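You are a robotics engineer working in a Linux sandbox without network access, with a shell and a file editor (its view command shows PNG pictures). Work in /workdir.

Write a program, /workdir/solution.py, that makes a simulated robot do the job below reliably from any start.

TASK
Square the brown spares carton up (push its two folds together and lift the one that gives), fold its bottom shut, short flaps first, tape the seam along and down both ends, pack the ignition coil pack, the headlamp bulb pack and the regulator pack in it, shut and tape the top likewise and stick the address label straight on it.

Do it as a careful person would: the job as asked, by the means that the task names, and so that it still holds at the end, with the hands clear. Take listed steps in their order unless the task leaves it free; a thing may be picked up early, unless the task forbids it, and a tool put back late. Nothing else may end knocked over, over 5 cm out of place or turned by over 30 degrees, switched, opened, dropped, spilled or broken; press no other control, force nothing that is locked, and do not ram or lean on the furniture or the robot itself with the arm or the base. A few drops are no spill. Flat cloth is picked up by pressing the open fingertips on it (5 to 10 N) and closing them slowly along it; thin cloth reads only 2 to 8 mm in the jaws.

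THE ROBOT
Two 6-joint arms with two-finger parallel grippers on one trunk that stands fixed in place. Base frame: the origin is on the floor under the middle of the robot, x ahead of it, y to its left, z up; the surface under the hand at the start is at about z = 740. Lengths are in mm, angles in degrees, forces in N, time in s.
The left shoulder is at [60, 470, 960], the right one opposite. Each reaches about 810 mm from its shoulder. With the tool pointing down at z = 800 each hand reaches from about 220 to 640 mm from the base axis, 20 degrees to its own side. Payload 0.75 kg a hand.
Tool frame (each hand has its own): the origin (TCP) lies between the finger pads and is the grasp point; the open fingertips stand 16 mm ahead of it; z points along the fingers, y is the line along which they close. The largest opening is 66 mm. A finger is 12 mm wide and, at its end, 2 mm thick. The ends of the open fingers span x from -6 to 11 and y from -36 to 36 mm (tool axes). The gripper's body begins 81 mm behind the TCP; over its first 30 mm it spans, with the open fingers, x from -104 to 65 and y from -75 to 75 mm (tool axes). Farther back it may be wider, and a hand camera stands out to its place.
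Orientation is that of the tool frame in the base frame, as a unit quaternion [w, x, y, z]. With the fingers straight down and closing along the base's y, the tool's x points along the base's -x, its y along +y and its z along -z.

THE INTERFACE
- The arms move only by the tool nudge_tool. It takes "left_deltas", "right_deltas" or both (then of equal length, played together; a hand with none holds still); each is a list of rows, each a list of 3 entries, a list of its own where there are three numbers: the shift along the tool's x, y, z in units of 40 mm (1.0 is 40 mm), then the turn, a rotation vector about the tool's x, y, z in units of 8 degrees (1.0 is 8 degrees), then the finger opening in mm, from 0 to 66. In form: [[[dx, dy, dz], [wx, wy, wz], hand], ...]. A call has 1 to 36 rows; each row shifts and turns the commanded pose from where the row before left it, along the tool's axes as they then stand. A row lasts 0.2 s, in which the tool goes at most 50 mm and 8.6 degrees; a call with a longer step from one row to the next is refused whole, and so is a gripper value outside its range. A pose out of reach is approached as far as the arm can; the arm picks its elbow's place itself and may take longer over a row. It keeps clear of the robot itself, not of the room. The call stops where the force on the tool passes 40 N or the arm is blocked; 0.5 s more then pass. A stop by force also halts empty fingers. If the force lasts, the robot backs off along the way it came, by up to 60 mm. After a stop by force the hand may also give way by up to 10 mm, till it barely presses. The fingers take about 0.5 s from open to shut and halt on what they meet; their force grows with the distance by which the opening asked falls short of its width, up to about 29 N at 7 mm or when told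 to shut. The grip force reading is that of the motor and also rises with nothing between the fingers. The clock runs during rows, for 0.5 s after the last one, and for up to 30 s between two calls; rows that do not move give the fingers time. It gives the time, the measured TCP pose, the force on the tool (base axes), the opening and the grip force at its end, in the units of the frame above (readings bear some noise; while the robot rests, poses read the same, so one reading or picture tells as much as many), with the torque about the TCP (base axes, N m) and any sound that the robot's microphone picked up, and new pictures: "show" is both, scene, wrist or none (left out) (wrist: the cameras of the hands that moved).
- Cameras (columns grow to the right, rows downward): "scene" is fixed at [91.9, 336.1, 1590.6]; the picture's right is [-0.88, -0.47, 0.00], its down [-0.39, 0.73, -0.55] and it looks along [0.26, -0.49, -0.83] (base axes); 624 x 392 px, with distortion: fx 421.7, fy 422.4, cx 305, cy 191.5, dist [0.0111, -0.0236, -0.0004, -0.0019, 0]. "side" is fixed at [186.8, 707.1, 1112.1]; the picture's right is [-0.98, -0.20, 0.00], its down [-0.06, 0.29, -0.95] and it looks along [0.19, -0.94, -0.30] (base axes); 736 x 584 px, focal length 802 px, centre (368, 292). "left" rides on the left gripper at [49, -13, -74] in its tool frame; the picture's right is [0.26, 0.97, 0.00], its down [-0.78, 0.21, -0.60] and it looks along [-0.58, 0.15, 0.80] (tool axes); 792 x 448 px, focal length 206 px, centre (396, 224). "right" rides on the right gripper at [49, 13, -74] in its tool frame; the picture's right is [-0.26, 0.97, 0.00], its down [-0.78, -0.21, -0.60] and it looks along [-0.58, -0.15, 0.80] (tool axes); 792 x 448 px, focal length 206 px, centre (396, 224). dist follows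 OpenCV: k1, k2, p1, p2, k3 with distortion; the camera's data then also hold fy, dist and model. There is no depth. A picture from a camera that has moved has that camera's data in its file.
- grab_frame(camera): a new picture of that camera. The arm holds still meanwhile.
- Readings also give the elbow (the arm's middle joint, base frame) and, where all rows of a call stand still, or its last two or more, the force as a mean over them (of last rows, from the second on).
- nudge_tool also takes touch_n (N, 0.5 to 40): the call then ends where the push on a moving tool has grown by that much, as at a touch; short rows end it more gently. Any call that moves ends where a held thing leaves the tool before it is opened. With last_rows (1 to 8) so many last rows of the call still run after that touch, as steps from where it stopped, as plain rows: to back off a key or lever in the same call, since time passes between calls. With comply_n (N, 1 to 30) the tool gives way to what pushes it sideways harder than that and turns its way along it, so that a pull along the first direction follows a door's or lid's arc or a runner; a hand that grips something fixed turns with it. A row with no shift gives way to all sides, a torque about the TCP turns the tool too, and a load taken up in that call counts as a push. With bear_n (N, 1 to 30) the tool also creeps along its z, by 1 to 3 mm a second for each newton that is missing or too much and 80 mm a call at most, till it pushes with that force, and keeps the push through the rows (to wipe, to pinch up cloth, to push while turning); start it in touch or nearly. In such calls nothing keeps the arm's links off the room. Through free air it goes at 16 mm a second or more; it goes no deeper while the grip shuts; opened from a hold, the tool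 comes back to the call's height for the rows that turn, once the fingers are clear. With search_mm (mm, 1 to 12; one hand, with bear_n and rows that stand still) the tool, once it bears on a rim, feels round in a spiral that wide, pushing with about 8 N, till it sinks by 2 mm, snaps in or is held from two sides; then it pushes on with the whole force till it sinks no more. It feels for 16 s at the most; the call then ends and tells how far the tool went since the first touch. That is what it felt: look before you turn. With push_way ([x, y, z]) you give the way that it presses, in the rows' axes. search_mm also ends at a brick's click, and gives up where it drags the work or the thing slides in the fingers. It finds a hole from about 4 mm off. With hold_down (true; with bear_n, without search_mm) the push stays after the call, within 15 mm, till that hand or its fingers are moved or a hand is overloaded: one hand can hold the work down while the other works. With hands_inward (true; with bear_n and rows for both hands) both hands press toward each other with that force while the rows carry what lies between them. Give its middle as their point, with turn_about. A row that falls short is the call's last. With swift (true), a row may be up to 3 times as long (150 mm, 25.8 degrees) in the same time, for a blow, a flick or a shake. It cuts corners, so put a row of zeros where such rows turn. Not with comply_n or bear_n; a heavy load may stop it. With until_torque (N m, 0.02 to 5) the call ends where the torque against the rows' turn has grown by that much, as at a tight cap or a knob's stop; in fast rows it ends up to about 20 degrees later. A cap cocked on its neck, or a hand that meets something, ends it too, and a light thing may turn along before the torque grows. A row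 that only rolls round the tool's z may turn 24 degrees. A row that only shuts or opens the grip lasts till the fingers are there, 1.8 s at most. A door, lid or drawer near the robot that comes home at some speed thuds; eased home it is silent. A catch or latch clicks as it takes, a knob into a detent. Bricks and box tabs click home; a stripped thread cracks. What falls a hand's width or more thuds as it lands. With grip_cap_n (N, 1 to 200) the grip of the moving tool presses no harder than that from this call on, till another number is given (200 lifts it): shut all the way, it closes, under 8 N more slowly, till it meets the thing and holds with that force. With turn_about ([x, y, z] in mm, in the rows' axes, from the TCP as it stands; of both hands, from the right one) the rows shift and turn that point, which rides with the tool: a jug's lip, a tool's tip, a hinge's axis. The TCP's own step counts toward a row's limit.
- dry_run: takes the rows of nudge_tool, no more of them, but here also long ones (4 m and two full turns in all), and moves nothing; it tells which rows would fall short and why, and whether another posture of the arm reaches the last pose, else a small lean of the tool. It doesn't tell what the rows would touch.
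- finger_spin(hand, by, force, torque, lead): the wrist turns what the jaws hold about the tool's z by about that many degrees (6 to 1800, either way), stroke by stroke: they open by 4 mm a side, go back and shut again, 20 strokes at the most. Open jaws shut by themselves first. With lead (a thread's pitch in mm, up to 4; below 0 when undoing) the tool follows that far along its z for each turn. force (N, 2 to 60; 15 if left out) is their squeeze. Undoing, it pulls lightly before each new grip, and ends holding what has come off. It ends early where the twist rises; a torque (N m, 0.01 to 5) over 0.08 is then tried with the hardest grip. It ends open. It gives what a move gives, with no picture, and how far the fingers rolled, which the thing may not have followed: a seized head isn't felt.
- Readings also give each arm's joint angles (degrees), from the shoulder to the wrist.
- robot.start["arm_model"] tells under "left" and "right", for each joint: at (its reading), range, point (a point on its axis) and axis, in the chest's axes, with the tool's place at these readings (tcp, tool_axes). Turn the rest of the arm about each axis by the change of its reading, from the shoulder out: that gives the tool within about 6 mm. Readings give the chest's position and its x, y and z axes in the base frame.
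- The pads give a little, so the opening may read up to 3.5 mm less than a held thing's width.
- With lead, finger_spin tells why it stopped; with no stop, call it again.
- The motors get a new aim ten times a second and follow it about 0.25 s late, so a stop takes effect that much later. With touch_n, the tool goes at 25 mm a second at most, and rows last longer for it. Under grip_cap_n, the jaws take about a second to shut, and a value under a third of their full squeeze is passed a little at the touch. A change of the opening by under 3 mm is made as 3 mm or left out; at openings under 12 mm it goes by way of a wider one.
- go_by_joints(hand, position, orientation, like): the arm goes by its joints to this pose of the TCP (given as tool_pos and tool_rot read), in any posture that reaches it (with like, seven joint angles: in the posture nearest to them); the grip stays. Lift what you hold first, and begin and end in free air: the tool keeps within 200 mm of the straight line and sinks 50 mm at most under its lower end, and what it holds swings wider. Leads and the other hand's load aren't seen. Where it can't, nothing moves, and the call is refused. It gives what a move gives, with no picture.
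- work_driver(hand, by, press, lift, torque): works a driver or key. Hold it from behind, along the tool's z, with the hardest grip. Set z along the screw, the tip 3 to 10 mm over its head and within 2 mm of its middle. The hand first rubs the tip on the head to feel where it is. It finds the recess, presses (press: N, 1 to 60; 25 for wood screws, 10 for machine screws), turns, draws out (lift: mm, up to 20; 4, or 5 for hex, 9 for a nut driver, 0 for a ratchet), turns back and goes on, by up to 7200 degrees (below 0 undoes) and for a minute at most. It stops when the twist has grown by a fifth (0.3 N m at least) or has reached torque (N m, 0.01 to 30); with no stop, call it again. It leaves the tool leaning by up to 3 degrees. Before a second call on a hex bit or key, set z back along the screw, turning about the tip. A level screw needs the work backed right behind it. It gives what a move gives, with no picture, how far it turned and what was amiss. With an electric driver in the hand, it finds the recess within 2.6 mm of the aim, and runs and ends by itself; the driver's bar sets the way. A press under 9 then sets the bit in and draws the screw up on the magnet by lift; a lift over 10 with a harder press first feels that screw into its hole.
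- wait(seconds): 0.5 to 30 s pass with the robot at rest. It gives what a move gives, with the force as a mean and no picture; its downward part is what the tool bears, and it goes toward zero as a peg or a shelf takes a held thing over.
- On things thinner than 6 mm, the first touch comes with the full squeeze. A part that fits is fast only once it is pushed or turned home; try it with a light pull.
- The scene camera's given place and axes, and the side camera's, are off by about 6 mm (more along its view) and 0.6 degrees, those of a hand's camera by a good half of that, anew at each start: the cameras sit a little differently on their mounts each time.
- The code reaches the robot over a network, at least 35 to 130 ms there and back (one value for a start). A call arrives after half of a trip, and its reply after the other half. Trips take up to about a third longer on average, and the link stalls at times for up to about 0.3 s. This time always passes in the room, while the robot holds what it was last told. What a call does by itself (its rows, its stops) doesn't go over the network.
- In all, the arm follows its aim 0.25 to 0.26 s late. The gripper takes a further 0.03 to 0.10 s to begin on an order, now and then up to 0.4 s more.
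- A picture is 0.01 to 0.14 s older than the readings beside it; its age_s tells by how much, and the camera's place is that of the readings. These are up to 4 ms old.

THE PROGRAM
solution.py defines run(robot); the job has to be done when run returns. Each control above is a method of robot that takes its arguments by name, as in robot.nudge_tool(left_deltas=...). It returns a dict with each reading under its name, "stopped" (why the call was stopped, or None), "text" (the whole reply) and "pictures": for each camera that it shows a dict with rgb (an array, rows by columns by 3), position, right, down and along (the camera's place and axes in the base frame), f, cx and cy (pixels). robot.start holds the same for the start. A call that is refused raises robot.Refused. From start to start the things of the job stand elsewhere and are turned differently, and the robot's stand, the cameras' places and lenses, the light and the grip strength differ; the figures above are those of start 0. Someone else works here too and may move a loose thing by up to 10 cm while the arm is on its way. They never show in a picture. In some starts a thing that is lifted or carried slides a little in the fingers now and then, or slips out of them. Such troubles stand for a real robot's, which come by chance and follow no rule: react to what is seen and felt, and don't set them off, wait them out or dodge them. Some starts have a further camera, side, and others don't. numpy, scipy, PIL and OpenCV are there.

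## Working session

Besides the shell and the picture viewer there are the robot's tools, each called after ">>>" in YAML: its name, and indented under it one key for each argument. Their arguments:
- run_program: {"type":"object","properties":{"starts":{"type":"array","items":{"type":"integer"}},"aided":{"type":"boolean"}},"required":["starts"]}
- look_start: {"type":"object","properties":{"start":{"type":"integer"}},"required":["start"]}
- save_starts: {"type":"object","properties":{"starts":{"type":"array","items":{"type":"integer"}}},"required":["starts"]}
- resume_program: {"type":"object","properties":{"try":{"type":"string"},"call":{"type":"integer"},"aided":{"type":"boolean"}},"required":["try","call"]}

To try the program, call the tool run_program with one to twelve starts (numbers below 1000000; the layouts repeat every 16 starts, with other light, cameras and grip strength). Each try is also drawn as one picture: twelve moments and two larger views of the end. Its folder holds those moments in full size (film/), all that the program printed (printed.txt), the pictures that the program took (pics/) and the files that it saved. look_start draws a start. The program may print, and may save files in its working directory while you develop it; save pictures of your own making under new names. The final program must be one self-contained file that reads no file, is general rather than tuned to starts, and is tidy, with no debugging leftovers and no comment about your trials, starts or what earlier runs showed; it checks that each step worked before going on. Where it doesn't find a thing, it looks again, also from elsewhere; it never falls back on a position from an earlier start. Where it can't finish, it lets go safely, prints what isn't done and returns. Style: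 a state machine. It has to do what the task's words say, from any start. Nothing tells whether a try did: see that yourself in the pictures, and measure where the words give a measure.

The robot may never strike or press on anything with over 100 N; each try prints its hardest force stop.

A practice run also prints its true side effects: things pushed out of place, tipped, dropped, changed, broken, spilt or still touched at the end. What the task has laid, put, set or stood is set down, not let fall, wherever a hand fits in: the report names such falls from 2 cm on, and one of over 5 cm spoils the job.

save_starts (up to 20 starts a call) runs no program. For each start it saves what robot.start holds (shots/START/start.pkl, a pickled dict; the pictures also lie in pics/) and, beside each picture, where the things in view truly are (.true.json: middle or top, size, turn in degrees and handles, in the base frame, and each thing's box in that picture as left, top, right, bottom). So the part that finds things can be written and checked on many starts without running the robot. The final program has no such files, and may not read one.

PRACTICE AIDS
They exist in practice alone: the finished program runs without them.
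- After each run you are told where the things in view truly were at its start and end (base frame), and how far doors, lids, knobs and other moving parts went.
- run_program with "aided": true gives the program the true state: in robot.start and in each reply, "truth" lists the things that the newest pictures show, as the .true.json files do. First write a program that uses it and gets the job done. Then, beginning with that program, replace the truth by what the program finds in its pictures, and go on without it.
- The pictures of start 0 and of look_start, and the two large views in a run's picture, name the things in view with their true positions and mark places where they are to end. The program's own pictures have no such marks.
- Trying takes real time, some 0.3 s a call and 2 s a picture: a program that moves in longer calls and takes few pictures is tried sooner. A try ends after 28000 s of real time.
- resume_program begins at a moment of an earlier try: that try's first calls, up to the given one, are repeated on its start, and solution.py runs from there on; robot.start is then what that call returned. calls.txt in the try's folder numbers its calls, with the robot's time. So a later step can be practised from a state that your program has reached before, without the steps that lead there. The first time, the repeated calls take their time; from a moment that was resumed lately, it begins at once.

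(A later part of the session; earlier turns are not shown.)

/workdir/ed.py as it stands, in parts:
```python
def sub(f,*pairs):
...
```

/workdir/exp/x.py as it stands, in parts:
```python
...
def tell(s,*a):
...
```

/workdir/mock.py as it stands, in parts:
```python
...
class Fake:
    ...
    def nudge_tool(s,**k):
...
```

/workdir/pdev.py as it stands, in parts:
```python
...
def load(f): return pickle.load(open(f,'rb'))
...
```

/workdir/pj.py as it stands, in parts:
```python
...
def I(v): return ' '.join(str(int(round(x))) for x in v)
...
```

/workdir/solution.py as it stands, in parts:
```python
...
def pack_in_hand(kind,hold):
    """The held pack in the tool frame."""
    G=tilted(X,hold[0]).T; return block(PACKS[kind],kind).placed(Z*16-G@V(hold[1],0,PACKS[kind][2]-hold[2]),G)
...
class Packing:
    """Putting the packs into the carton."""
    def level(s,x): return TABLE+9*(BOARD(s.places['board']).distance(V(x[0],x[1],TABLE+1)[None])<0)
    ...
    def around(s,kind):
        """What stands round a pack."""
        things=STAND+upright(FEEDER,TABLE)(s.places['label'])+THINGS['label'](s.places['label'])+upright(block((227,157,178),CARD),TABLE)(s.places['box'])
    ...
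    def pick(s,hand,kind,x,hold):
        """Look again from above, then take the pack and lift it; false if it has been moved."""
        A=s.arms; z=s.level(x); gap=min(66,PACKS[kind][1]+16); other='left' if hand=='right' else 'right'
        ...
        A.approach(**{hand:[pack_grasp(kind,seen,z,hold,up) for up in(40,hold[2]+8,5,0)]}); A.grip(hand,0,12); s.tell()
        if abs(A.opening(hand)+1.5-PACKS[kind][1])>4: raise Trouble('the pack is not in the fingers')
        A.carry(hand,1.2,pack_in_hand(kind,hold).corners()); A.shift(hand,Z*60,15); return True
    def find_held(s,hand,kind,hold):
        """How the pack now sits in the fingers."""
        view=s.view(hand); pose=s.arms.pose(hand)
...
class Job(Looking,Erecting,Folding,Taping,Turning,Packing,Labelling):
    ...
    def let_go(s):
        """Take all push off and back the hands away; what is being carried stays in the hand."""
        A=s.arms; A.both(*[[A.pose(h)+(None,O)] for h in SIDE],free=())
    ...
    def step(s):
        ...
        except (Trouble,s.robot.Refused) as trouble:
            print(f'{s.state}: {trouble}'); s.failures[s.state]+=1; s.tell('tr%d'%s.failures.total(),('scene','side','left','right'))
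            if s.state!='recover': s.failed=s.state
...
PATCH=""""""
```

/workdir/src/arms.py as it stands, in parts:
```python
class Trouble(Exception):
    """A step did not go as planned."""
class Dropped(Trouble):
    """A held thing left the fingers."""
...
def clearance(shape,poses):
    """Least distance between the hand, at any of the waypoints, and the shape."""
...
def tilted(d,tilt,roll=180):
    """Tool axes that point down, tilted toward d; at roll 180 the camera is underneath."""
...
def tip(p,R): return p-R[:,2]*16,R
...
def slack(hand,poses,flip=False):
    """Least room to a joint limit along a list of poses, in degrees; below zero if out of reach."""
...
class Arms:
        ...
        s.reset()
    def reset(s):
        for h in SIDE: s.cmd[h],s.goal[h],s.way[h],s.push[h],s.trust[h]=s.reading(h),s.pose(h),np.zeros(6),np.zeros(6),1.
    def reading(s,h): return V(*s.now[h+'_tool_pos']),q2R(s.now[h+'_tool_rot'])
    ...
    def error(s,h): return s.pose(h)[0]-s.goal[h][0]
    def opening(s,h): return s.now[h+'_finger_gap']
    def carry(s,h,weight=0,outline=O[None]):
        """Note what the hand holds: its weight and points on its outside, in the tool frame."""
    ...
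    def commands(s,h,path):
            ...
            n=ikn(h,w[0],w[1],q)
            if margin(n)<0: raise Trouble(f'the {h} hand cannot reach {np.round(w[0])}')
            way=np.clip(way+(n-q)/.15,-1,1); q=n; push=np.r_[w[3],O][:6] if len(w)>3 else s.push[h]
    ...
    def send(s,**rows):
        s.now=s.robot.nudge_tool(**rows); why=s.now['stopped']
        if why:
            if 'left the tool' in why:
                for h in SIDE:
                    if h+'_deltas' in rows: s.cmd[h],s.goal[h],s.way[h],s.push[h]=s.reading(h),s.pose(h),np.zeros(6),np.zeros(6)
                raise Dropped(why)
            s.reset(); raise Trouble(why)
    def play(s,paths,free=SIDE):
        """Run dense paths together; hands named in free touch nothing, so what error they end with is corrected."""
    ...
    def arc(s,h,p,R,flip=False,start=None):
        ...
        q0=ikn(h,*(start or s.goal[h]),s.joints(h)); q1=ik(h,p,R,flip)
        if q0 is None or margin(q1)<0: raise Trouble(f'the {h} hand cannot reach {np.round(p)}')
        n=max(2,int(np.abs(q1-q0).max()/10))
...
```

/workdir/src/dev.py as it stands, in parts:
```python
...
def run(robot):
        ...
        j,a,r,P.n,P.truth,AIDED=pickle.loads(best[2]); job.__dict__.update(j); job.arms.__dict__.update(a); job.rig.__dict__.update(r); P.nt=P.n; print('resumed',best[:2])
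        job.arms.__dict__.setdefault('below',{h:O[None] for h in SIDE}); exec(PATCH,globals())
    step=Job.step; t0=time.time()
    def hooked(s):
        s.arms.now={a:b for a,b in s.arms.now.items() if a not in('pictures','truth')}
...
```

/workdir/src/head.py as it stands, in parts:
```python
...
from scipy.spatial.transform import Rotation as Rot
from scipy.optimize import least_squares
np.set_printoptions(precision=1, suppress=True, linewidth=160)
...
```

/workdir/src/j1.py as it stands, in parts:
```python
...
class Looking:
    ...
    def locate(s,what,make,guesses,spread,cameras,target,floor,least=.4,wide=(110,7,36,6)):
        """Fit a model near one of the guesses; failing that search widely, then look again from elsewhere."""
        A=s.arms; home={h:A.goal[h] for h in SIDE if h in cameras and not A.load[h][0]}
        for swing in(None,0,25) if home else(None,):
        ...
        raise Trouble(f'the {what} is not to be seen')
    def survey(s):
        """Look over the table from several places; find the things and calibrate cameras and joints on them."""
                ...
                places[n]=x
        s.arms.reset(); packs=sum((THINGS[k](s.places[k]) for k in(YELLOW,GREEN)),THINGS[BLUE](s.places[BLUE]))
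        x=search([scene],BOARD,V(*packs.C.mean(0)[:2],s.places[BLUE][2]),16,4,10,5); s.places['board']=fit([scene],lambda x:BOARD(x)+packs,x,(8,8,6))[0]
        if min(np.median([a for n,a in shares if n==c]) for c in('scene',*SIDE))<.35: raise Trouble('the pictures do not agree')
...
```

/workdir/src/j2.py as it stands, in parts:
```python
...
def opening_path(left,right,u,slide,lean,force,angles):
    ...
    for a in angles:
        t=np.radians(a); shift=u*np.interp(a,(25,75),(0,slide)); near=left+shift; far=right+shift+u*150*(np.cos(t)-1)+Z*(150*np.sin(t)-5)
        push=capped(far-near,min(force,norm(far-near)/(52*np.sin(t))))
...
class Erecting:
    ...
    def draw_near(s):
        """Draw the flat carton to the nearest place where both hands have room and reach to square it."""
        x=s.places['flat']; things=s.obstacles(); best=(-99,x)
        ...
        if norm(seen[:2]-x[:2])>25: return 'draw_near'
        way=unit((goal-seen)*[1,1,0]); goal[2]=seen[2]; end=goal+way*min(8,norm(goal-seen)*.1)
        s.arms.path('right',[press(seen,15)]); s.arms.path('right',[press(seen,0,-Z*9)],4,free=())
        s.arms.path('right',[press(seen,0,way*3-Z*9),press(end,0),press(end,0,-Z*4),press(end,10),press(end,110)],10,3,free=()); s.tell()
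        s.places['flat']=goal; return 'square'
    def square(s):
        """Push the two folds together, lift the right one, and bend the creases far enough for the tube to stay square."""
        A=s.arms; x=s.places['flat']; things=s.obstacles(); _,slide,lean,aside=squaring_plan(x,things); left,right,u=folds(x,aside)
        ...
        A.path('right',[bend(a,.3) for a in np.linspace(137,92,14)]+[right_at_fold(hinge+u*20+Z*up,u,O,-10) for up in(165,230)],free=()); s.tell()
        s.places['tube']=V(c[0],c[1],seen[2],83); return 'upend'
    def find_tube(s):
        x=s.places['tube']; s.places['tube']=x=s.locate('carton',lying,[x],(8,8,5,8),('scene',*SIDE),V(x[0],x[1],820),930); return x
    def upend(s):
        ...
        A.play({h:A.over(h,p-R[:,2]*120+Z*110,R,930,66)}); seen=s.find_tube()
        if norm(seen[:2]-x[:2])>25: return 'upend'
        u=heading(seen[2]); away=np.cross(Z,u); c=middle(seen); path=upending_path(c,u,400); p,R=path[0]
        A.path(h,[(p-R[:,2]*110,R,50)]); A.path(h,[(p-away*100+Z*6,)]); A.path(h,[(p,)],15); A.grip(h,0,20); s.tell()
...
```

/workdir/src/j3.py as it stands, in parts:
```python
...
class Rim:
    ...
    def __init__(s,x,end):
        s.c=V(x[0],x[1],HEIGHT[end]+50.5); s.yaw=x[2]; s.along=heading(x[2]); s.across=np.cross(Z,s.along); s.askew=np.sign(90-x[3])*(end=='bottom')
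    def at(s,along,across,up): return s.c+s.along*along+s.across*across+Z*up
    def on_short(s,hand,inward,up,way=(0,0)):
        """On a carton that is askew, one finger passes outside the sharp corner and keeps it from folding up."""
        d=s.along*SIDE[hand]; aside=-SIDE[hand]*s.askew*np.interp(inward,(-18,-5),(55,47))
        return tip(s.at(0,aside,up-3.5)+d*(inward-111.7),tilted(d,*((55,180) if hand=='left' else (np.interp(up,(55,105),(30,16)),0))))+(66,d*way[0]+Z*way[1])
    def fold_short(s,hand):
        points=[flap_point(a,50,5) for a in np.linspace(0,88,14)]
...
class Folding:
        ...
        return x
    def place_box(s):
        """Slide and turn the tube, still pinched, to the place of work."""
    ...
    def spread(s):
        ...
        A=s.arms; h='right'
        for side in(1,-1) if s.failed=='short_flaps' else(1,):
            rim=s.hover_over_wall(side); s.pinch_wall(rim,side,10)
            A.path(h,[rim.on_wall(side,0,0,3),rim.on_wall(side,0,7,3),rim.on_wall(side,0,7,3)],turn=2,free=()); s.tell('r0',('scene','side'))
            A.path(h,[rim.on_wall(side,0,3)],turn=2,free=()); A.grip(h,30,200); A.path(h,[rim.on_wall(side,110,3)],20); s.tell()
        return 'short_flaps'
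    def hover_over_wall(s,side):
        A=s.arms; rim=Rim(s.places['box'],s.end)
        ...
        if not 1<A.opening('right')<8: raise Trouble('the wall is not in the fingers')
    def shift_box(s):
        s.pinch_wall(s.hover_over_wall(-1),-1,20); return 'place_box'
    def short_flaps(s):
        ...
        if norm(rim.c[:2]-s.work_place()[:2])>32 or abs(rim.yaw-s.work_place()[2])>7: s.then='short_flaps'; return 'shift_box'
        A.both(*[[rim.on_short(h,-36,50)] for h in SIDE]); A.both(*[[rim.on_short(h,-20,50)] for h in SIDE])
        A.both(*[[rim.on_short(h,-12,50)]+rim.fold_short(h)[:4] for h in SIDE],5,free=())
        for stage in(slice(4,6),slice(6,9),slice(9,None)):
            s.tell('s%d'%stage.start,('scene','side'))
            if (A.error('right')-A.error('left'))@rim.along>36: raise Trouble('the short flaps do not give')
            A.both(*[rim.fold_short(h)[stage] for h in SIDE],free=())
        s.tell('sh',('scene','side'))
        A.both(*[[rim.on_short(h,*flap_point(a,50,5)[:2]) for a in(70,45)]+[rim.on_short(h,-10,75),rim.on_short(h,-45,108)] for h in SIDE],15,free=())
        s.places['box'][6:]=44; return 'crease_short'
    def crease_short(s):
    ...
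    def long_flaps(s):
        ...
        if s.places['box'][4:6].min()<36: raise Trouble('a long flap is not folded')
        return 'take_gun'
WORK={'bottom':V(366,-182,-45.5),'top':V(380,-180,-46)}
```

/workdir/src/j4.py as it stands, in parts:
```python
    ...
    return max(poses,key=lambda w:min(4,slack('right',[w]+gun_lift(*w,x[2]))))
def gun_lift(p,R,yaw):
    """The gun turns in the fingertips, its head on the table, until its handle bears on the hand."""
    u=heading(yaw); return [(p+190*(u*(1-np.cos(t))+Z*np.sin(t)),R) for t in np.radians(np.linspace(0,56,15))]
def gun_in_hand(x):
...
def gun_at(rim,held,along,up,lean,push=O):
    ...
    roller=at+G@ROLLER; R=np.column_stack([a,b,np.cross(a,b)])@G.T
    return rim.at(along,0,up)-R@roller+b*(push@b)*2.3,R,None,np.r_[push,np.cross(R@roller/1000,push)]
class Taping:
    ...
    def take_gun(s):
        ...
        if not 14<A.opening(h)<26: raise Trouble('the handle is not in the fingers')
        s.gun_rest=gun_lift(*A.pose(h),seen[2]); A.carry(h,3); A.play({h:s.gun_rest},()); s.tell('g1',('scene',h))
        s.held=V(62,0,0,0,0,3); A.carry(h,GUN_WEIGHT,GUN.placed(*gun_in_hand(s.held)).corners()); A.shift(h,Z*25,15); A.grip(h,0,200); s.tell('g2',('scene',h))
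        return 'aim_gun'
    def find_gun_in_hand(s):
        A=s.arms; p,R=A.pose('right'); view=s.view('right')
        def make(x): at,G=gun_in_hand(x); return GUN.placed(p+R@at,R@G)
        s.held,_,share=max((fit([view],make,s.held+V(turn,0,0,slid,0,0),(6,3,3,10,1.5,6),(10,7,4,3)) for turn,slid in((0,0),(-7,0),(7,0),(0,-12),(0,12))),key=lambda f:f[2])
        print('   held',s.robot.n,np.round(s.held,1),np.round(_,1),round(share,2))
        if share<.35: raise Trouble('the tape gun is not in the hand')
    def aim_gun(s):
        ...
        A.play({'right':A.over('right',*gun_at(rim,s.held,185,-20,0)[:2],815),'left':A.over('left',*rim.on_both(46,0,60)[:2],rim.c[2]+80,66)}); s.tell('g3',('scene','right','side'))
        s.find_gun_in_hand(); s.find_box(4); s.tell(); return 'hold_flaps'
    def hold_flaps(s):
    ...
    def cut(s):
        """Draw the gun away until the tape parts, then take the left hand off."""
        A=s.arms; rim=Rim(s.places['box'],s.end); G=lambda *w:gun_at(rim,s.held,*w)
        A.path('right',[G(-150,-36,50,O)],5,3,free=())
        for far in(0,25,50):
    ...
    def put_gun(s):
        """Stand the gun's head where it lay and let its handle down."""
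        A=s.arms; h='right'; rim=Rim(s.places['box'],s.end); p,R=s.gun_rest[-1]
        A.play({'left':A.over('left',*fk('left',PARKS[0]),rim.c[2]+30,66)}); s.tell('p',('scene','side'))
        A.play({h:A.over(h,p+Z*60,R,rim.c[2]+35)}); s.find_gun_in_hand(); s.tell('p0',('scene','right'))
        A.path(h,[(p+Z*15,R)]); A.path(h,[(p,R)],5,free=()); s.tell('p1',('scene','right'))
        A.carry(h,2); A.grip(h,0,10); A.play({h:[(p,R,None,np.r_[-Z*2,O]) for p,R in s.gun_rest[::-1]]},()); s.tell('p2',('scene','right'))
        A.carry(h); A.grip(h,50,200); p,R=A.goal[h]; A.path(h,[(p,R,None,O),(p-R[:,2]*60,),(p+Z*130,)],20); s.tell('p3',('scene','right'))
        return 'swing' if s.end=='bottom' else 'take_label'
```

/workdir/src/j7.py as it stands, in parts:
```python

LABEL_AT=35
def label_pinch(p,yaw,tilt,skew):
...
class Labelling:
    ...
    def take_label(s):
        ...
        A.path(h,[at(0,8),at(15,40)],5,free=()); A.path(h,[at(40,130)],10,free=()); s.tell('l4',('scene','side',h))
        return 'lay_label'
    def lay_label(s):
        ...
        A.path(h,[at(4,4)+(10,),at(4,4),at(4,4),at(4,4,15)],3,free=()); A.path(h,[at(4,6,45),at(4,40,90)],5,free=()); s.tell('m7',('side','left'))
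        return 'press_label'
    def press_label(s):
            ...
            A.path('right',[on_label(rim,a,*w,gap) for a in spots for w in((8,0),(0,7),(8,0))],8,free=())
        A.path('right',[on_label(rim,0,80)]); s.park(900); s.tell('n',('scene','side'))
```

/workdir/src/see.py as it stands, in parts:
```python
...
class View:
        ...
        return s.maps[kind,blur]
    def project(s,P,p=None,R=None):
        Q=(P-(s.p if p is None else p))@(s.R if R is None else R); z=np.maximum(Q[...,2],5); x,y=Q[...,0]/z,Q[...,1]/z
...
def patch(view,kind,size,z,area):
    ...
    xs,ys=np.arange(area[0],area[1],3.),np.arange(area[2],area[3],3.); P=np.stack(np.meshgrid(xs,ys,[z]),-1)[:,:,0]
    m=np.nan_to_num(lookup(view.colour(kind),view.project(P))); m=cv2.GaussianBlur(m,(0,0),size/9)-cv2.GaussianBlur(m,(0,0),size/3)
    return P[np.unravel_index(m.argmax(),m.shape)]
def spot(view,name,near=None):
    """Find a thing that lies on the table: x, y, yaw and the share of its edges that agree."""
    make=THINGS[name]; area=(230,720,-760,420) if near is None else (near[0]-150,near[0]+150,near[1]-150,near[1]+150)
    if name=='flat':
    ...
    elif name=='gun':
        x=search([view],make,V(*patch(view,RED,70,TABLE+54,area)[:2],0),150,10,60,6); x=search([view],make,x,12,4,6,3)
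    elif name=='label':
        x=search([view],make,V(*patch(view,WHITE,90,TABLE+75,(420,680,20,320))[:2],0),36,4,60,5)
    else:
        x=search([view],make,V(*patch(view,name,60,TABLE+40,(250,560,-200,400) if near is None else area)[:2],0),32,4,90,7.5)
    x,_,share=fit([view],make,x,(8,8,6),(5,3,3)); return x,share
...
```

```bash
cd /workdir && cp -r src src_102 && python3 - <<'E'
from ed import sub
sub('arms.py','''        s.now=s.robot.nudge_tool(**rows); why=s.now['stopped']
        if why:
            if 'left the tool' in why:
                for h in SIDE:
                    if h+'_deltas' in rows: s.cmd[h],s.goal[h],s.way[h],s.push[h]=s.reading(h),s.pose(h),np.zeros(6),np.zeros(6)
                raise Dropped(why)
            s.reset(); raise Trouble(why)
''','''        s.now=s.robot.nudge_tool(**rows); why=s.now['stopped'] or ''; slipped='left the tool' in why
        lost=[h for h in SIDE if s.load[h][0] and (s.opening(h)<10 or slipped and f'({h} hand)' in why)]
        for h in lost: s.carry(h)
        if why: s.reset([h for h in SIDE if not slipped or h+'_deltas' in rows])
        if slipped or lost: raise Dropped('what was held has left the fingers')
        if why: raise Trouble(why)
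''','''    def reset(s):
        for h in SIDE: s.cmd''','''    def reset(s,hands=SIDE):
        for h in hands: s.cmd''','''    def carry(s,h,''','''    def laden(s,h): return s.load[h][0]>0
    def carry(s,h,''','s.load[h][0] and (s.opening','s.laden(h) and (s.opening')
sub('see.py','def spot(view,name,near=None):','def spot(view,name,swing=60):','''make=THINGS[name]; area=(230,720,-760,420) if near is None else (near[0]-150,near[0]+150,near[1]-150,near[1]+150)''','make=THINGS[name]',
 'V(*patch(view,RED,70,TABLE+54,area)[:2],0),150,10,60,6)','V(*patch(view,RED,70,TABLE+54,(230,720,-760,420))[:2],0),150,10,swing,6)',
 '(420,680,20,320))[:2],0),36,4,60,5)','(420,680,20,320))[:2],0),36,4,swing,5)','(250,560,-200,400) if near is None else area)','PACK_AREA)',
 'def spot(','PACK_AREA=(250,600,-300,400)\ndef spot(',
 '''    def project(s,P,''','''    def shows(s,kind,points):
        """How well the picture has the material's colour at each of these places."""
        return np.nan_to_num(lookup(s.colour(kind),s.project(points)))
    def project(s,P,''',
 'm=np.nan_to_num(lookup(view.colour(kind),view.project(P))); m=cv2','m=view.shows(kind,P); m=cv2')
sub('j1.py','not A.load[h][0]','not A.laden(h)','''        s.arms.reset(); packs=sum((THINGS[k](s.places[k]) for k in(YELLOW,GREEN)),THINGS[BLUE](s.places[BLUE]))
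''','''        s.unpacked=[Pack(k,size,None).resting(s.places[k],TABLE+9) for k,size in PACKS.items()]
        s.arms.reset(); packs=sum((pack.shape() for pack in s.unpacked[1:]),s.unpacked[0].shape())
''','''    def survey(s):''','''    def look_round(s,target,floor):
        """The scene with both arms parked, and a place in it as the nearer hand sees it from three sides."""
        A=s.arms; s.park(floor); views=[s.view('scene')]; place=target(views[0]); h='left' if place[1]>0 else 'right'
        for swing in(-35,0,35):
            with suppress(OutOfReach): A.play({h:A.over(h,*vantage(h,place,swing=swing),floor)}); views.append(s.view(h))
        return views,place
    def survey(s):''')
sub('arms.py','''class Dropped(Trouble):''','''class OutOfReach(Trouble):
    """A hand cannot get to a pose."""
class Dropped(Trouble):''',"raise Trouble(f'the {h} hand cannot reach {np.round(w[0])}')","raise OutOfReach(f'the {h} hand cannot reach {np.round(w[0])}')",
 "raise Trouble(f'the {h} hand cannot reach {np.round(p)}')","raise OutOfReach(f'the {h} hand cannot reach {np.round(p)}')")
sub('j2.py','''        way=unit((goal-seen)*[1,1,0]); goal[2]=seen[2]; end=goal+way*min(8,norm(goal-seen)*.1)
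        s.arms.path('right',[press(seen,15)]); s.arms.path('right',[press(seen,0,-Z*9)],4,free=())
        s.arms.path('right',[press(seen,0,way*3-Z*9),''','''        goal[2]=seen[2]; way=goal-seen; start=seen-way*.3; end=goal+way*.25+capped(way,5)
        s.arms.path('right',[press(start,15)]); s.arms.path('right',[press(start,0,-Z*9)],4,free=())
        s.arms.path('right',[press(start,0,capped(way,3)-Z*9),''',
 '''        """Draw the flat carton to the nearest place where both hands have room and reach to square it."""''',
 '''        """Draw the flat carton to the nearest place where both hands can square it; the fingertips creep, so they go farther."""''',
 'shift=u*np.interp(a,(25,75),(0,slide))','shift=u*np.interp(a,(angles[0],max(75,angles[0]+20)),(0,slide))',
 '''        s.tell()
        A.both(*opening_path(left,right,u,slide,lean,force,np.linspace(28,93,28)),free=()); s.tell()
''','''        s.tell(); return s.open_out(left,right,u,slide,lean,force,28)
    def reopen(s):
        """Take up a carton that has sprung back part of the way."""
        A=s.arms; x=s.places['tube']; flat=V(*x[:2],0)+heading(x[2])*75+Z*x[2]
        _,slide,lean,aside=squaring_plan(flat,s.obstacles()); left,right,u=folds(flat,aside); left+=Z*5; right+=Z*9.5
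        poses=dict(zip(SIDE,opening_path(left,right,u,slide,lean,0,[x[3]]))); at=lambda h,off,up:(poses[h][0][0]-u*SIDE[h]*off+Z*up,)+poses[h][0][1:3]
        A.play({h:A.over(h,*at(h,18,130)[:2],930,at(h,0,0)[2]) for h in SIDE}); A.approach(**{h:[at(h,18,50),at(h,18,10),at(h,12,0)] for h in SIDE})
        A.both(*[[at(h,0,0)] for h in SIDE],4,free=()); return s.open_out(left,right,u,slide,lean,9,x[3])
    def open_out(s,left,right,u,slide,lean,force,angle):
        """Raise the right fold on from that angle, then bend the creases far enough for the tube to stay square."""
        A=s.arms; A.both(*opening_path(left,right,u,slide,lean,force,np.linspace(angle,93,28)),free=()); s.tell()
''','''"""Push the two folds together, lift the right one, and bend the creases far enough for the tube to stay square."""''','''"""Push the two folds together and lift the right one until the carton gives."""''',
 '''s.places['tube']=V(c[0],c[1],seen[2],83); return 'upend'
''','''s.places['tube']=V(c[0],c[1],np.degrees(np.arctan2(u[1],u[0])),83); return 'upend'
    def inspect(s):
        """After a mishap: see whether the carton lies flat, lies open or stands, and go on from there."""
        flat=s.places['flat']; x=V(*flat[:2],0)-heading(flat[2])*50+Z*flat[2]
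        views,middle=s.look_round(lambda scene:patch(scene,CARD,250,TABLE+60,(280,600,-450,50)),1000); found=[]
        for make,start in[(lying,V(*x,angle)) for angle in(2,20,40,60,80)]+[(standing('bottom'),V(*middle[:2],x[2],80,0,0,0,0))]:
            best=search(views,make,search(views[:1],make,start,130,10,30,6),15,3,6,3); found.append((*fit(views,make,best,(8,8,5,8,3,3,3,3)[:len(start)],(8,6,4,3)),make))
        x,_,share,make=max(found,key=lambda f:f[2]); print('inspect',[(I(f[0][:4]),round(f[2],2)) for f in found])
        if share<.35: raise Trouble('the carton is not to be seen')
        if make is not lying: s.places['box']=x; s.end='bottom'; s.then='short_flaps'; return 'shift_box'
        s.places['tube']=x; s.places['flat']=V(*x[:2],0)+heading(x[2])*75+Z*x[2]
        return 'draw_near' if x[3]<9 else 'reopen' if x[3]<72 else 'upend'
''',"        if norm(seen[:2]-x[:2])>25: return 'upend'\n","        if seen[3]<72: raise Trouble('the carton has not stayed square')\n        if norm(seen[:2]-x[:2])>25: return 'upend'\n")
sub('j3.py',"s.askew=np.sign(90-x[3])*(end=='bottom')","s.askew=end=='bottom'",
'''        """On a carton that is askew, one finger passes outside the sharp corner and keeps it from folding up."""
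        d=s.along*SIDE[hand]; aside=-SIDE[hand]*s.askew*np.interp(inward,(-18,-5),(55,47))
        return tip(s.at(0,aside,up-3.5)+d*(inward-111.7),tilted(d,*((55,180) if hand=='left' else (np.interp(up,(55,105),(30,16)),0))))+(66,d*way[0]+Z*way[1])
''','''        """While the tube is askew, one finger goes ahead outside its sharp corner and keeps it from folding up."""
        d=s.along*SIDE[hand]; p=s.at(0,0,up-3.5)+d*(inward-111.7); R=tilted(d,*((55,180) if hand=='left' else (np.interp(up,(55,105),(30,16)),0)))
        if s.askew:
            out=np.cross(d,Z); T=turn(Z,np.interp(inward,(10,32),(11,0))); p=p+out*np.interp(inward,(-13,-4),(23,14.5))+T@out*33; R=T@R
        return tip(p,R)+(66,d*way[0]+Z*way[1])
''',"            if (A.error('right')-A.error('left'))@rim.along>36: raise Trouble('the short flaps do not give')\n",
"            lag=(A.error('right')-A.error('left'))@rim.along\n            if not 3<lag<36: raise Trouble('the short flaps do not give' if lag>3 else 'the short flaps were missed')\n",
"A.both(*[[rim.on_short(h,-36,50)] for h in SIDE]); A.both(*[[rim.on_short(h,-20,50)] for h in SIDE])","A.both(*[[rim.on_short(h,-42,50)] for h in SIDE]); A.both(*[[rim.on_short(h,-26,50)] for h in SIDE])",
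"[rim.on_short(h,-12,50)]+","[rim.on_short(h,-13,50)]+")
sub('j4.py','''def gun_lift(p,R,yaw):
    """The gun turns in the fingertips, its head on the table, until its handle bears on the hand."""
    u=heading(yaw); return [(p+190*(u*(1-np.cos(t))+Z*np.sin(t)),R) for t in np.radians(np.linspace(0,56,15))]''',
'''def gun_lift(p,R,yaw,slid=0):
    """The gun turns in the fingertips, its head on the table, until its handle bears on the hand."""
    u=heading(yaw); return [(p+u*190+(190-slid)*(Z*np.sin(t)-u*np.cos(t)),R) for t in np.radians(np.linspace(0,56,15))]''',
'return rim.at(along,0,up)-R@roller','return rim.at(along,4,up)-R@roller',
'''        s.gun_rest=gun_lift(*A.pose(h),seen[2]); A.carry(h,3); A.play({h:s.gun_rest},()); s.tell('g1',('scene',h))''',
'''        s.gun_rest=s.gun_rest or (*A.pose(h),seen); A.carry(h,3); A.play({h:gun_lift(*A.pose(h),seen[2])},()); s.tell('g1',('scene',h))''',
'''        return 'aim_gun'
    def find_gun_in_hand(s):
''','''        return 'put_gun' if s.strip_laid else 'aim_gun'
    def find_gun(s):
        """Look for the gun all over the table."""
        s.park(HEIGHT[s.end]+130); x,share=spot(s.view('scene'),'gun',180)
        if share>.3: s.places['gun']=x
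        return 'take_gun'
    def find_gun_in_hand(s):
        """Note how the gun sits in the fingers; false if that cannot be seen."""
''','''        s.held,_,share=max(''','''        held,_,share=max(''','''np.round(s.held,1),np.round(_,1),round(share,2))
        if share<.35: raise Trouble('the tape gun is not in the hand')''','''np.round(held,1),round(share,2))
        if share>.35: s.held=held
        return share>.35''',
'''        s.find_gun_in_hand(); s.find_box(4); s.tell(); return 'hold_flaps\'''','''        if not s.find_gun_in_hand(): raise Trouble('the tape gun sits wrongly in the hand')
        s.find_box(4,({},{4:47,5:47}) if s.places['box'][4]>80 else({},)); s.tell(); return 'hold_flaps\'''',
'''        A=s.arms; rim=Rim(s.places['box'],s.end); G=lambda *w:gun_at(rim,s.held,*w)
        A.path('right',[G(-150,-36''','''        A=s.arms; rim=Rim(s.places['box'],s.end); G=lambda *w:gun_at(rim,s.held,*w); s.strip_laid=True
        A.path('right',[G(-150,-36''',
'''rim=Rim(s.places['box'],s.end); p,R=s.gun_rest[-1]
''','''rim=Rim(s.places['box'],s.end); p,R,x=s.gun_rest; high=gun_lift(p,R,x[2])[-1][0]+Z*60
''','''A.over(h,p+Z*60,R,rim.c[2]+35)}); s.find_gun_in_hand(); s.tell('p0',('scene','right'))
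''','''A.over(h,high,R,rim.c[2]+35)}); s.find_gun_in_hand(); s.tell('p0',('scene','right'))
        path=gun_lift(p,R,x[2],s.held[3])[::-1]; p=path[0][0]
''','for p,R in s.gun_rest[::-1]]','for p,R in path]',
'''        return 'swing' if s.end=='bottom' else 'take_label\'''','''        s.places['gun']=x; s.gun_rest=None; return 'check_tape' if s.strip_laid else 'take_gun'
    def check_tape(s):
        """Look at the seam and both ends; a strip with a gap is taped over once."""
        A=s.arms; rim=Rim(s.places['box'],s.end); s.strip_laid=False
        poses={'left':vantage('left',rim.at(-110,0,0),230,30),'right':vantage('right',rim.at(110,0,0),190,5,95)}
        A.play({h:A.over(h,*w,rim.c[2]+60,66) for h,w in poses.items()}); rim=s.find_box(1); views={c:s.view(c) for c in('scene',*SIDE)}
        parts=(([(a,3.5) for a in range(-100,101,10)],views),([(-113.5,-z) for z in(6,12,18,24)],('scene','left')),([(113.5,-z) for z in(6,12,18,24)],('right',)))
        cover=[np.max([views[c].shows(TAPE,np.array([[rim.at(a,b,z) for b in range(-15,16,5)] for a,z in spots])).mean(1) for c in cameras],0) for spots,cameras in parts]
        print('cover',*[I(c*9) for c in cover],sep=' | '); s.tell('c'+s.end[0],('scene','left','right'))
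        if min(c.min() for c in cover)>.3: s.todo.remove(f'taping the {s.end}')
        return 'swing' if s.end=='bottom' else 'take_label\'''')
sub('j7.py','LABEL_AT=35','LABEL_AT=37','''        A.path('right',[on_label(rim,0,80)]); s.park(900); s.tell('n',('scene','side'))''','''        A.path('right',[on_label(rim,0,80)]); return 'check_label'
    def check_label(s):
        """See that the label lies straight on the lid."""
        A=s.arms; rim=Rim(s.places['box'],s.end); A.play({h:A.over(h,*vantage(h,rim.c,260,20),900,66) for h in SIDE}); rim=s.find_box(1)
        x=s.locate('label',upright(LABEL,rim.c[2]+3),[V(*rim.at(0,LABEL_AT,0)[:2],rim.yaw)],(8,8,5),('scene',*SIDE),rim.c,900)
        if abs(x[2]-rim.yaw)<8 and norm(x[:2]-rim.at(0,LABEL_AT,0)[:2])<20: s.todo.remove('sticking the label on straight')
        return 'finish\'''')
E
cat > src/j6.py <<'E'

AHEAD={BLUE:18,YELLOW:0,GREEN:0}; SLOTS=((-31,747),(25,747),(-3,792))
TABLE_TOP=Shape([(V(500,0,TABLE-20),np.eye(3),V(600,1200,20),GREY)])
class Pack:
    """A pack as it lies: x holds its middle's x and y, its yaw, its middle's height, its pitch and its roll."""
    def __init__(s,kind,size,x): s.kind,s.size,s.x=kind,size,x
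    def at(s,x): return Pack(s.kind,s.size,x)
    def resting(s,x,level): return s.at(V(*x[:3],level+s.size[2]/2,0,0))
    def reversed(s): return s.at(s.x*[1,1,1,1,-1,-1]+[0,0,180,0,0,0])
    def pose(s): return s.x[[0,1,3]],turn(Z,s.x[2])@turn(Y,s.x[4])@turn(X,s.x[5])
    def shape(s): return Shape([(*s.pose(),s.size/2,s.kind)])
    def stowing_hold(s): return V(20,AHEAD[s.kind],13)
    def grasp(s,hold,up=0,push=None):
        """Waypoint of a hand; hold is its tilt and how far ahead of the middle and how deep its fingertips are."""
        c,R=s.pose(); return tip(c+R@V(hold[1],0,s.size[2]/2-hold[2]+up),R@tilted(X,hold[0]))+(None,push)
    def in_hand(s,hold):
        """The held pack in the tool frame."""
        G=tilted(X,hold[0]).T; return block(s.size,s.kind).placed(Z*16-G@V(hold[1],0,s.size[2]-hold[2]),G)
    def room(s,hand,hold,things):
        """The least of the joints' slack and the hand's clearance on the way down to the pack."""
        poses=[s.grasp(hold,up) for up in(60,30,0)]; room=min(slack(hand,poses),spare_reach(hand,*poses[0][:2])-4)
        return room if room<5 else min(room,clearance(things,[w[:2]+(s.size[1]+10,) for w in poses]))
def tumbled_pack(views,kind,near):
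    """Search all the ways in which a pack could lie near a place for the one that best covers its colour."""
    gains=[]
    for view in views:
        own=view.material(kind); hidden=np.max([view.dark]+[view.colour(k) for k in PACKS if k!=kind],0)
        gain=own-.5*(1-own)*(1-hidden); gains.append(cv2.resize(gain,None,fx=.5,fy=.5,interpolation=cv2.INTER_AREA)/(own.sum()/4+100))
    def misfit(x,size):
        c,R=Pack(kind,size,x).pose(); corners=c+CORNERS*size/2@R.T; total=abs(corners[:,2].min()-TABLE-5)/400
        for view,gain in zip(views,gains):
            mask=cv2.fillConvexPoly(np.zeros(gain.shape,np.uint8),cv2.convexHull(np.int32(view.project(corners)*8-8)),1,8,4)
            total-=gain[mask>0].sum()
        return total
    bounds=[(near[0]-50,near[0]+50),(near[1]-50,near[1]+50),(-100,100),(TABLE+15,TABLE+85),(-50,50),(-45,45)]
    found=[(differential_evolution(misfit,bounds,(size,),maxiter=50,popsize=10,seed=0,polish=False),size) for size in(PACKS[kind],PACKS[kind][[0,2,1]])]
    best,size=min(found,key=lambda f:f[0].fun); return Pack(kind,size,best.x)
class Packing:
    """Putting the packs into the carton."""
    def level(s,x): return TABLE+9*(BOARD(s.places['board']).distance(V(x[0],x[1],TABLE+1)[None])<0)
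    def around(s,pack):
        """What stands round a pack."""
        things=STAND+TABLE_TOP+upright(FEEDER,TABLE)(s.places['label'])+THINGS['label'](s.places['label'])+upright(block((227,157,178),CARD),TABLE)(s.places['box'])
        return sum((other.shape() for other in s.unpacked if other.kind!=pack.kind),things+THINGS['gun'](s.places['gun']))
    def grasps(s,hand,pack,holds):
        """Room, pack and hold of each way in which the hand could take the pack, the roomiest first."""
        things=s.around(pack); ways=[(way.room(hand,hold,things),way,hold) for hold in holds for way in(pack,pack.reversed())]
        return sorted((way for way in ways if way[0]>4),key=lambda way:-way[0])
    def relay(s,hand,pack):
        """The hand's best grasp and the place to which it can bring the pack for the right hand to stow."""
        things=s.around(pack); board=BOARD(s.places['board']); plans=[]
        first=(s.grasps(hand,pack,[V(tilt,0,20) for tilt in(15,25,35)]) or s.grasps(hand,pack,[V(tilt,ahead,14) for tilt in range(-15,46,10) for ahead in(0,-18,18)]))[:6]
        for y in(V(a,b,yaw) for a in range(290,500,20) for b in range(-130,171,20) for yaw in range(-160,180,20) if first):
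            z=s.level(y); goal=pack.resting(y,z); hold=pack.stowing_hold()
            if spare_reach('right',*goal.grasp(hold,60)[:2])<8: continue
            outline=goal.shape().edges(); middle=upright(block((50,pack.size[1],1),pack.kind),TABLE)(y).corners(); outline[:,2]=np.maximum(outline[:,2],TABLE+20)
            if outline[:,0].min()<265 or (board.distance(outline*[1,1,0]+Z*TABLE)<6 if z==TABLE else any(s.level(p)==TABLE for p in middle)): continue
            room=min(things.distance(outline)-4,goal.room('right',hold,things),15)
            if room>4: plans+=[(min(room,g[0]+4,way.room(hand,g[2],things))-norm(y[:2]-pack.x[:2])/200,*g[1:],way) for g in first for way in(goal,goal.reversed())]
        best=max(plans,key=lambda plan:plan[0],default=(0,))
        if best[0]>1.5: print('relay',hand,round(best[0]),I(best[1].x),best[2],I(best[3].x)); return best[1:]
    def pick(s,hand,pack,hold):
        """Look again from above, then take the pack and lift it; false if it has been moved."""
        A=s.arms; other='left' if hand=='right' else 'right'; s.unpacked=[pack]+[p for p in s.unpacked if p.kind!=pack.kind]
        A.play({hand:A.over(hand,*pack.grasp(hold,60)[:2],940,min(66,pack.size[1]+16)),other:A.over(other,*fk(other,PARKS[0]),940)})
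        flat=not pack.x[4:].any(); moved=(lambda x:pack.resting(x,s.level(x))) if flat else pack.at
        x=s.locate('pack',lambda x:moved(x).shape(),[pack.x[:3] if flat else pack.x],(8,8,6) if flat else(8,8,6,4,4,4),('scene',hand),pack.pose()[0],940)
        s.unpacked[0]=seen=moved(x); s.tell('k0',('scene',hand))
        if norm(seen.x[:2]-pack.x[:2])>12 or abs(seen.x[2]-pack.x[2])>10: return False
        A.approach(**{hand:[seen.grasp(hold,up) for up in(40,hold[2]+8,5,0)]}); A.grip(hand,0,12); s.tell()
        if abs(A.opening(hand)+1.5-pack.size[1])>4.5: raise Trouble('the pack is not in the fingers')
        A.carry(hand,1.2,pack.in_hand(hold).corners()); A.shift(hand,Z*60,15); return True
    def find_held(s,hand,pack,hold):
        """How the pack now sits in the fingers."""
        view=s.view(hand); pose=s.arms.pose(hand)
        fits=[fit([view],lambda x:pack.in_hand(x).placed(*pose),hold+d,(6,6,4),(10,7,4,3)) for d in(O,X*8,-X*8,Y*8,-Y*8,-Z*6)]
        seen,_,share=fits[0] if fits[0][2]>.48 else max(fits,key=lambda f:f[2])
        print('   held',s.robot.n,np.round(seen,1),round(share,2))
        return seen if share>.3 else hold
    def set_down(s,hand,goal,hold):
        A=s.arms; A.path(hand,[goal.grasp(hold,5),goal.grasp(hold,-1,-Z*3)],4,free=()); s.tell('k2',('scene',hand))
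        A.carry(hand); A.grip(hand,goal.size[1]+9,200,2)
    def pack(s):
        """Take the next pack: the two high ones first, and with the right hand if it can; else a hand passes one on."""
        if not s.unpacked: s.todo.remove('packing'); return 'spread'
        order=sorted(s.unpacked,key=lambda pack:(pack.kind==GREEN,-round(pack.x[3]/20),pack.kind))
        for pack in order:
            if (pack.kind!=GREEN or len(order)==1) and (ways:=s.grasps('right',pack,[pack.stowing_hold()])): return 'stow' if s.pick('right',*ways[0][1:]) else 'pack'
            for hand in SIDE:
                if plan:=s.relay(hand,pack): return s.pass_on(hand,*plan)
        raise Trouble('no hand can get at a pack')
    def pass_on(s,hand,pack,hold,goal):
        A=s.arms
        if s.pick(hand,pack,hold):
            A.play({hand:A.over(hand,*goal.grasp(hold,25)[:2],max(TABLE+68,s.around(pack).corners()[-8*len(s.unpacked):,2].min()))}); hold=s.find_held(hand,pack,hold); s.set_down(hand,goal,hold)
            A.path(hand,[goal.grasp(hold,60,O)],15); s.unpacked[0]=goal
        return 'pack'
    def over_carton(s,rim,pack,along,hold,level):
        """Waypoint of the right hand, more upright than it will set the pack down, so that its camera passes the flap."""
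        return pack.resting(V(*rim.at(max(along,-15),17-AHEAD[pack.kind],0)[:2],rim.yaw+90),level).grasp(hold-X*8,0,O)
    def in_carton(s,kind):
        """Whether the right hand, which is over the carton, sees the pack in it."""
        rim=Rim(s.places['box'],s.end); seen=s.view('right').shows(kind,np.array([rim.at(a,b,-40) for a in range(-100,101,5) for b in range(-70,71,5)]))
        print('   inside',round(seen.mean(),3)); return seen.mean()>.02
    def stow(s):
        """Lower the pack into its place in the carton."""
        A=s.arms; h='right'; pack=s.unpacked[0]; along,z=SLOTS[-len(s.unpacked)]; hold=pack.stowing_hold(); rim=Rim(s.places['box'],s.end); old=rim.c
        entry=lambda level:s.over_carton(rim,pack,along,hold,level)
        A.play({h:A.over(h,*entry(945)[:2],930)}); hold=s.find_held(h,pack,hold); rim=s.find_box(3); s.tell('k1',('scene',h))
        if norm(rim.c-old)>25: return 'stow'
        hold=np.clip(hold,pack.stowing_hold()-(3,10,9),pack.stowing_hold()+(4,7,3)); goal=pack.resting(V(*rim.at(along,23-AHEAD[pack.kind],0)[:2],rim.yaw+90),z)
        A.approach(right=[entry(935),entry(900)]); A.path(h,[entry(870)],15); A.path(h,[entry(z+45)],10,free=()); s.tell('k3',('scene','side'))
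        A.path(h,[goal.grasp(hold,20)],8,3,free=()); s.set_down(h,goal,hold)
        A.path(h,[goal.grasp(hold,20,O),entry(z+45),entry(945)],12,3,free=()); s.tell('k4',('scene',h))
        if not s.in_carton(pack.kind): raise Trouble('the pack is not in the carton')
        s.unpacked.pop(0); return 'pack'
    def find_pack(s):
        """After a mishap: find the pack in the carton or on the table, however it lies, and see where the others now are."""
        A=s.arms; pack=s.unpacked[0]; rim=Rim(s.places['box'],s.end)
        A.play({'left':A.over('left',*fk('left',PARKS[0]),940,66),'right':A.over('right',*s.over_carton(rim,pack,0,pack.stowing_hold(),945)[:2],940,66)})
        if s.in_carton(pack.kind): s.unpacked.pop(0); return 'pack'
        views,near=s.look_round(lambda scene:patch(scene,pack.kind,60,TABLE+35,PACK_AREA),940); pack=tumbled_pack(views,pack.kind,near); others=[]
        for other in s.unpacked[1:]:
            make=lambda x:other.resting(x,s.level(x)).shape()+pack.shape(); x,_,share=fit(views,make,search(views,make,other.x[:3],24,4,24,6),(8,8,6))
            others.append(other.resting(x,s.level(x)) if share>.4 else other)
        x,_,share=fit(views,lambda x:sum((other.shape() for other in others),pack.at(x).shape()),pack.x,(6,6,6,6,6,6),(8,6,4,3))
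        print('tumbled',I(pack.x),'>',I(x),pack.size,round(share,2),[I(o.x[:3]) for o in others])
        if share<.35: raise Trouble('the pack is not to be seen')
        flat=pack.resting(x,s.level(x)); s.unpacked=[flat if np.abs(flat.x-x).max()<4 else pack.at(x)]+others; return 'pack'
E
cat > src/j9.py <<'E'

RETRY={**dict.fromkeys(('square','reopen','upend'),'inspect'),**dict.fromkeys(('take_gun','aim_gun','hold_flaps','tape','tape_on','cut','put_gun'),'find_gun'),
       'place_box':'shift_box','short_flaps':'spread','crease_short':'spread','pack':'find_pack','stow':'find_pack',
       'lay_label':'press_label','press_label':'check_label'}
class Job(Looking,Erecting,Folding,Taping,Turning,Packing,Labelling):
    """The state machine: each state is a method that gives the name of the next one."""
    def __init__(s,robot):
        s.robot=robot; s.rig=Rig(); s.arms=Arms(robot,s.rig); s.state='survey'; s.failures=Counter(); s.places={}; s.unpacked=[]
        s.eye=s.end=s.failed=s.then=s.gun_rest=s.held=s.skew=None; s.strip_laid=False
        s.todo=['squaring the carton','folding the bottom','taping the bottom','packing','folding the top','taping the top','sticking the label on straight']
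    def tick(s,part):
        if part in s.todo: s.todo.remove(part)
    def let_go(s):
        """Take all push off and back the hands away; what is being carried stays in the hand."""
        A=s.arms; A.both(*[[A.pose(h)+(None,O)] for h in SIDE],free=())
        for h in SIDE:
            if A.laden(h): continue
            if A.gap[h]==0 and A.opening(h)>1: A.grip(h,min(66,A.opening(h)+20),200)
            p,R=A.goal[h]; back=next((d for d in(100,60,30,15) if slack(h,[(p-R[:,2]*d+Z*5,R)])>0),0); A.path(h,[(p-R[:,2]*back+Z*5,R)],15,free=())
    def lay_down(s,hand):
        """Lower a pack until something bears it, and open the hand."""
        A=s.arms
        for _ in range(30):
            A.shift(hand,-Z*8,8,())
            if A.error(hand)[2]>7: break
        A.carry(hand); A.grip(hand,min(66,A.opening(hand)+12),200,2); A.shift(hand,Z*60,15,())
    def recover(s):
        """Get clear after a step has failed, and choose the state that takes the job up again."""
        A=s.arms; s.let_go()
        if s.gun_rest and A.laden('right'): return 'put_gun'
        if s.failed=='stow' and A.laden('right'): return 'stow'
        for h in filter(A.laden,SIDE): s.lay_down(h)
        return RETRY.get(s.failed,s.failed)
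    def finish(s):
        """Put down what is still held, take the hands clear and tell what is not done."""
        with suppress(Trouble,s.robot.Refused):
            if s.todo: s.let_go()
            if s.gun_rest and s.arms.laden('right'): s.put_gun()
            for h in filter(s.arms.laden,SIDE): s.lay_down(h)
            s.park(1000 if s.todo else 900); s.tell('n',('scene','side'))
        print('Not done: '+', '.join(s.todo) if s.todo else 'The job is done.')
    def step(s):
        try: s.state=getattr(s,s.state)()
        except (Trouble,s.robot.Refused) as trouble:
            print(f'{s.state}: {trouble}'); s.failures[s.state]+=1; s.tell('tr%d'%s.failures.total(),('scene','side','left','right'))
            if s.state!='recover': s.failed=s.state
            s.state='recover' if s.failures[s.state]<4 and s.failures.total()<10 else 'finish'
    def work(s):
        for steps in count():
            if not s.state: break
            if steps>120: s.state='finish'
            s.step()
def run(robot):
    Job(robot).work()
E
python3 - <<'E'
from ed import sub
sub('head.py','from scipy.optimize import least_squares','from itertools import count\nfrom scipy.optimize import differential_evolution')
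sub('j6.py',"s.todo.remove('packing')","s.tick('packing')","max(TABLE+68,s.around(pack).corners()[-8*len(s.unpacked):,2].min())","max([TABLE+54]+[p.shape().corners()[:,2].max() for p in s.unpacked[1:]])+14")
sub('j4.py',"s.todo.remove(","s.tick("); sub('j7.py',"s.todo.remove(","s.tick(")
sub('j3.py',"        return 'take_gun'","        s.tick(f'folding the {s.end}'); return 'take_gun'")
sub('j2.py',"        if norm(seen[:2]-x[:2])>25: return 'upend'\n","        s.tick('squaring the carton')\n        if norm(seen[:2]-x[:2])>25: return 'upend'\n")
sub('dev.py',"; exec(PATCH,globals())","; exec(PATCH,globals())\n        if job.unpacked and not isinstance(job.unpacked[0],Pack): job.unpacked=[Pack(k,PACKS[k],None).resting(job.places[k],job.level(job.places[k])) for k in job.unpacked]\n        if not isinstance(job.gun_rest,tuple): job.gun_rest=None")
E
grep -n least_squares src/*.py pdev.py pj.py | head; cat ed.py; cat pdev.py | head -30
```

```text
def sub(f,*pairs):
    f='/workdir/src/'+f; s=open(f).read()
    for a,b in zip(pairs[::2],pairs[1::2]):
        assert a in s,(f,a); s=s.replace(a,b)
    open(f,'w').write(s)
exec(open('/workdir/src/head.py').read()+open('/workdir/src/kin.py').read()+open('/workdir/src/see.py').read()+open('/workdir/src/arms.py').read()+open('/workdir/exp/tr.py').read())
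import json,glob
NAME={'ignition coil pack':BLUE,'headlamp bulb pack':YELLOW,'regulator pack':GREEN}
def load(f): return pickle.load(open(f,'rb'))
def truth(*ds): return {t['name'].replace('brown spares ',''):t for d in ds for t in d['truth']}
def tcarton(T):
    c,B,th=truthbox(T); a=lambda e:[T.get(f'carton {k} {e} flap',{}).get('now',0) for k in('front','back','left','right')]
    if th<5:
        u=rz(np.radians(T['carton']['yaw']))@X
        if 'carton back wall' in T: u=unit((V(*T['carton back wall']['centre'])-T['carton']['centre'])*[1,1,0]+u*100)
        c=V(*T['carton']['centre'][:2],746.1)+u*75; B=np.column_stack([u,Z,np.cross(u,Z)])
    return carton(th,a('top'),a('bottom')).placed(c,B)
def tpacks(T):
    o=None
    for n,k in NAME.items():
        if n in T:
            t=T[n]; b=block(PACKS[k],k).placed(V(*t['centre'][:2],t['foot_top_z'][0]),rz(np.radians(t['yaw']+(90 if t['size'][0]<t['size'][1] else 0)))); o=b if o is None else o+b
    return o
def draw(v,o,found=None,k=2,box=None):
    im=cv2.resize(v.rgb[:,:,::-1].copy(),None,fx=k,fy=k,interpolation=cv2.INTER_CUBIC)
    for i,u in enumerate(o['uv']):
        cv2.circle(im,tuple(int(x) for x in u*k),1,(255,0,255) if o['rim'][i] else (255,255,0),-1)
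        if found is not None and found[1][i]>.3: cv2.circle(im,tuple(int(x) for x in found[0][i]*k),1,(0,255,0),-1)
    if box: a=(o['uv'].min(0)-15).clip(0)*k; im=im[int(a[1]):int(a[1])+box[1],int(a[0]):int(a[0])+box[0]]
    return im
def show(ims,nc=2,s=1):
    h=max(i.shape[0] for i in ims); w=max(i.shape[1] for i in ims); M=np.zeros(((len(ims)+nc-1)//nc*h,nc*w,3),np.uint8)
    for k,i in enumerate(ims): M[k//nc*h:k//nc*h+i.shape[0],k%nc*w:k%nc*w+i.shape[1]]=i
    cv2.imwrite('/workdir/v/m.png',M if s==1 else cv2.resize(M,None,fx=s,fy=s,interpolation=cv2.INTER_AREA))
def campose(v,S,ang=7,spread=(10,10,10,4,4,4)):
```

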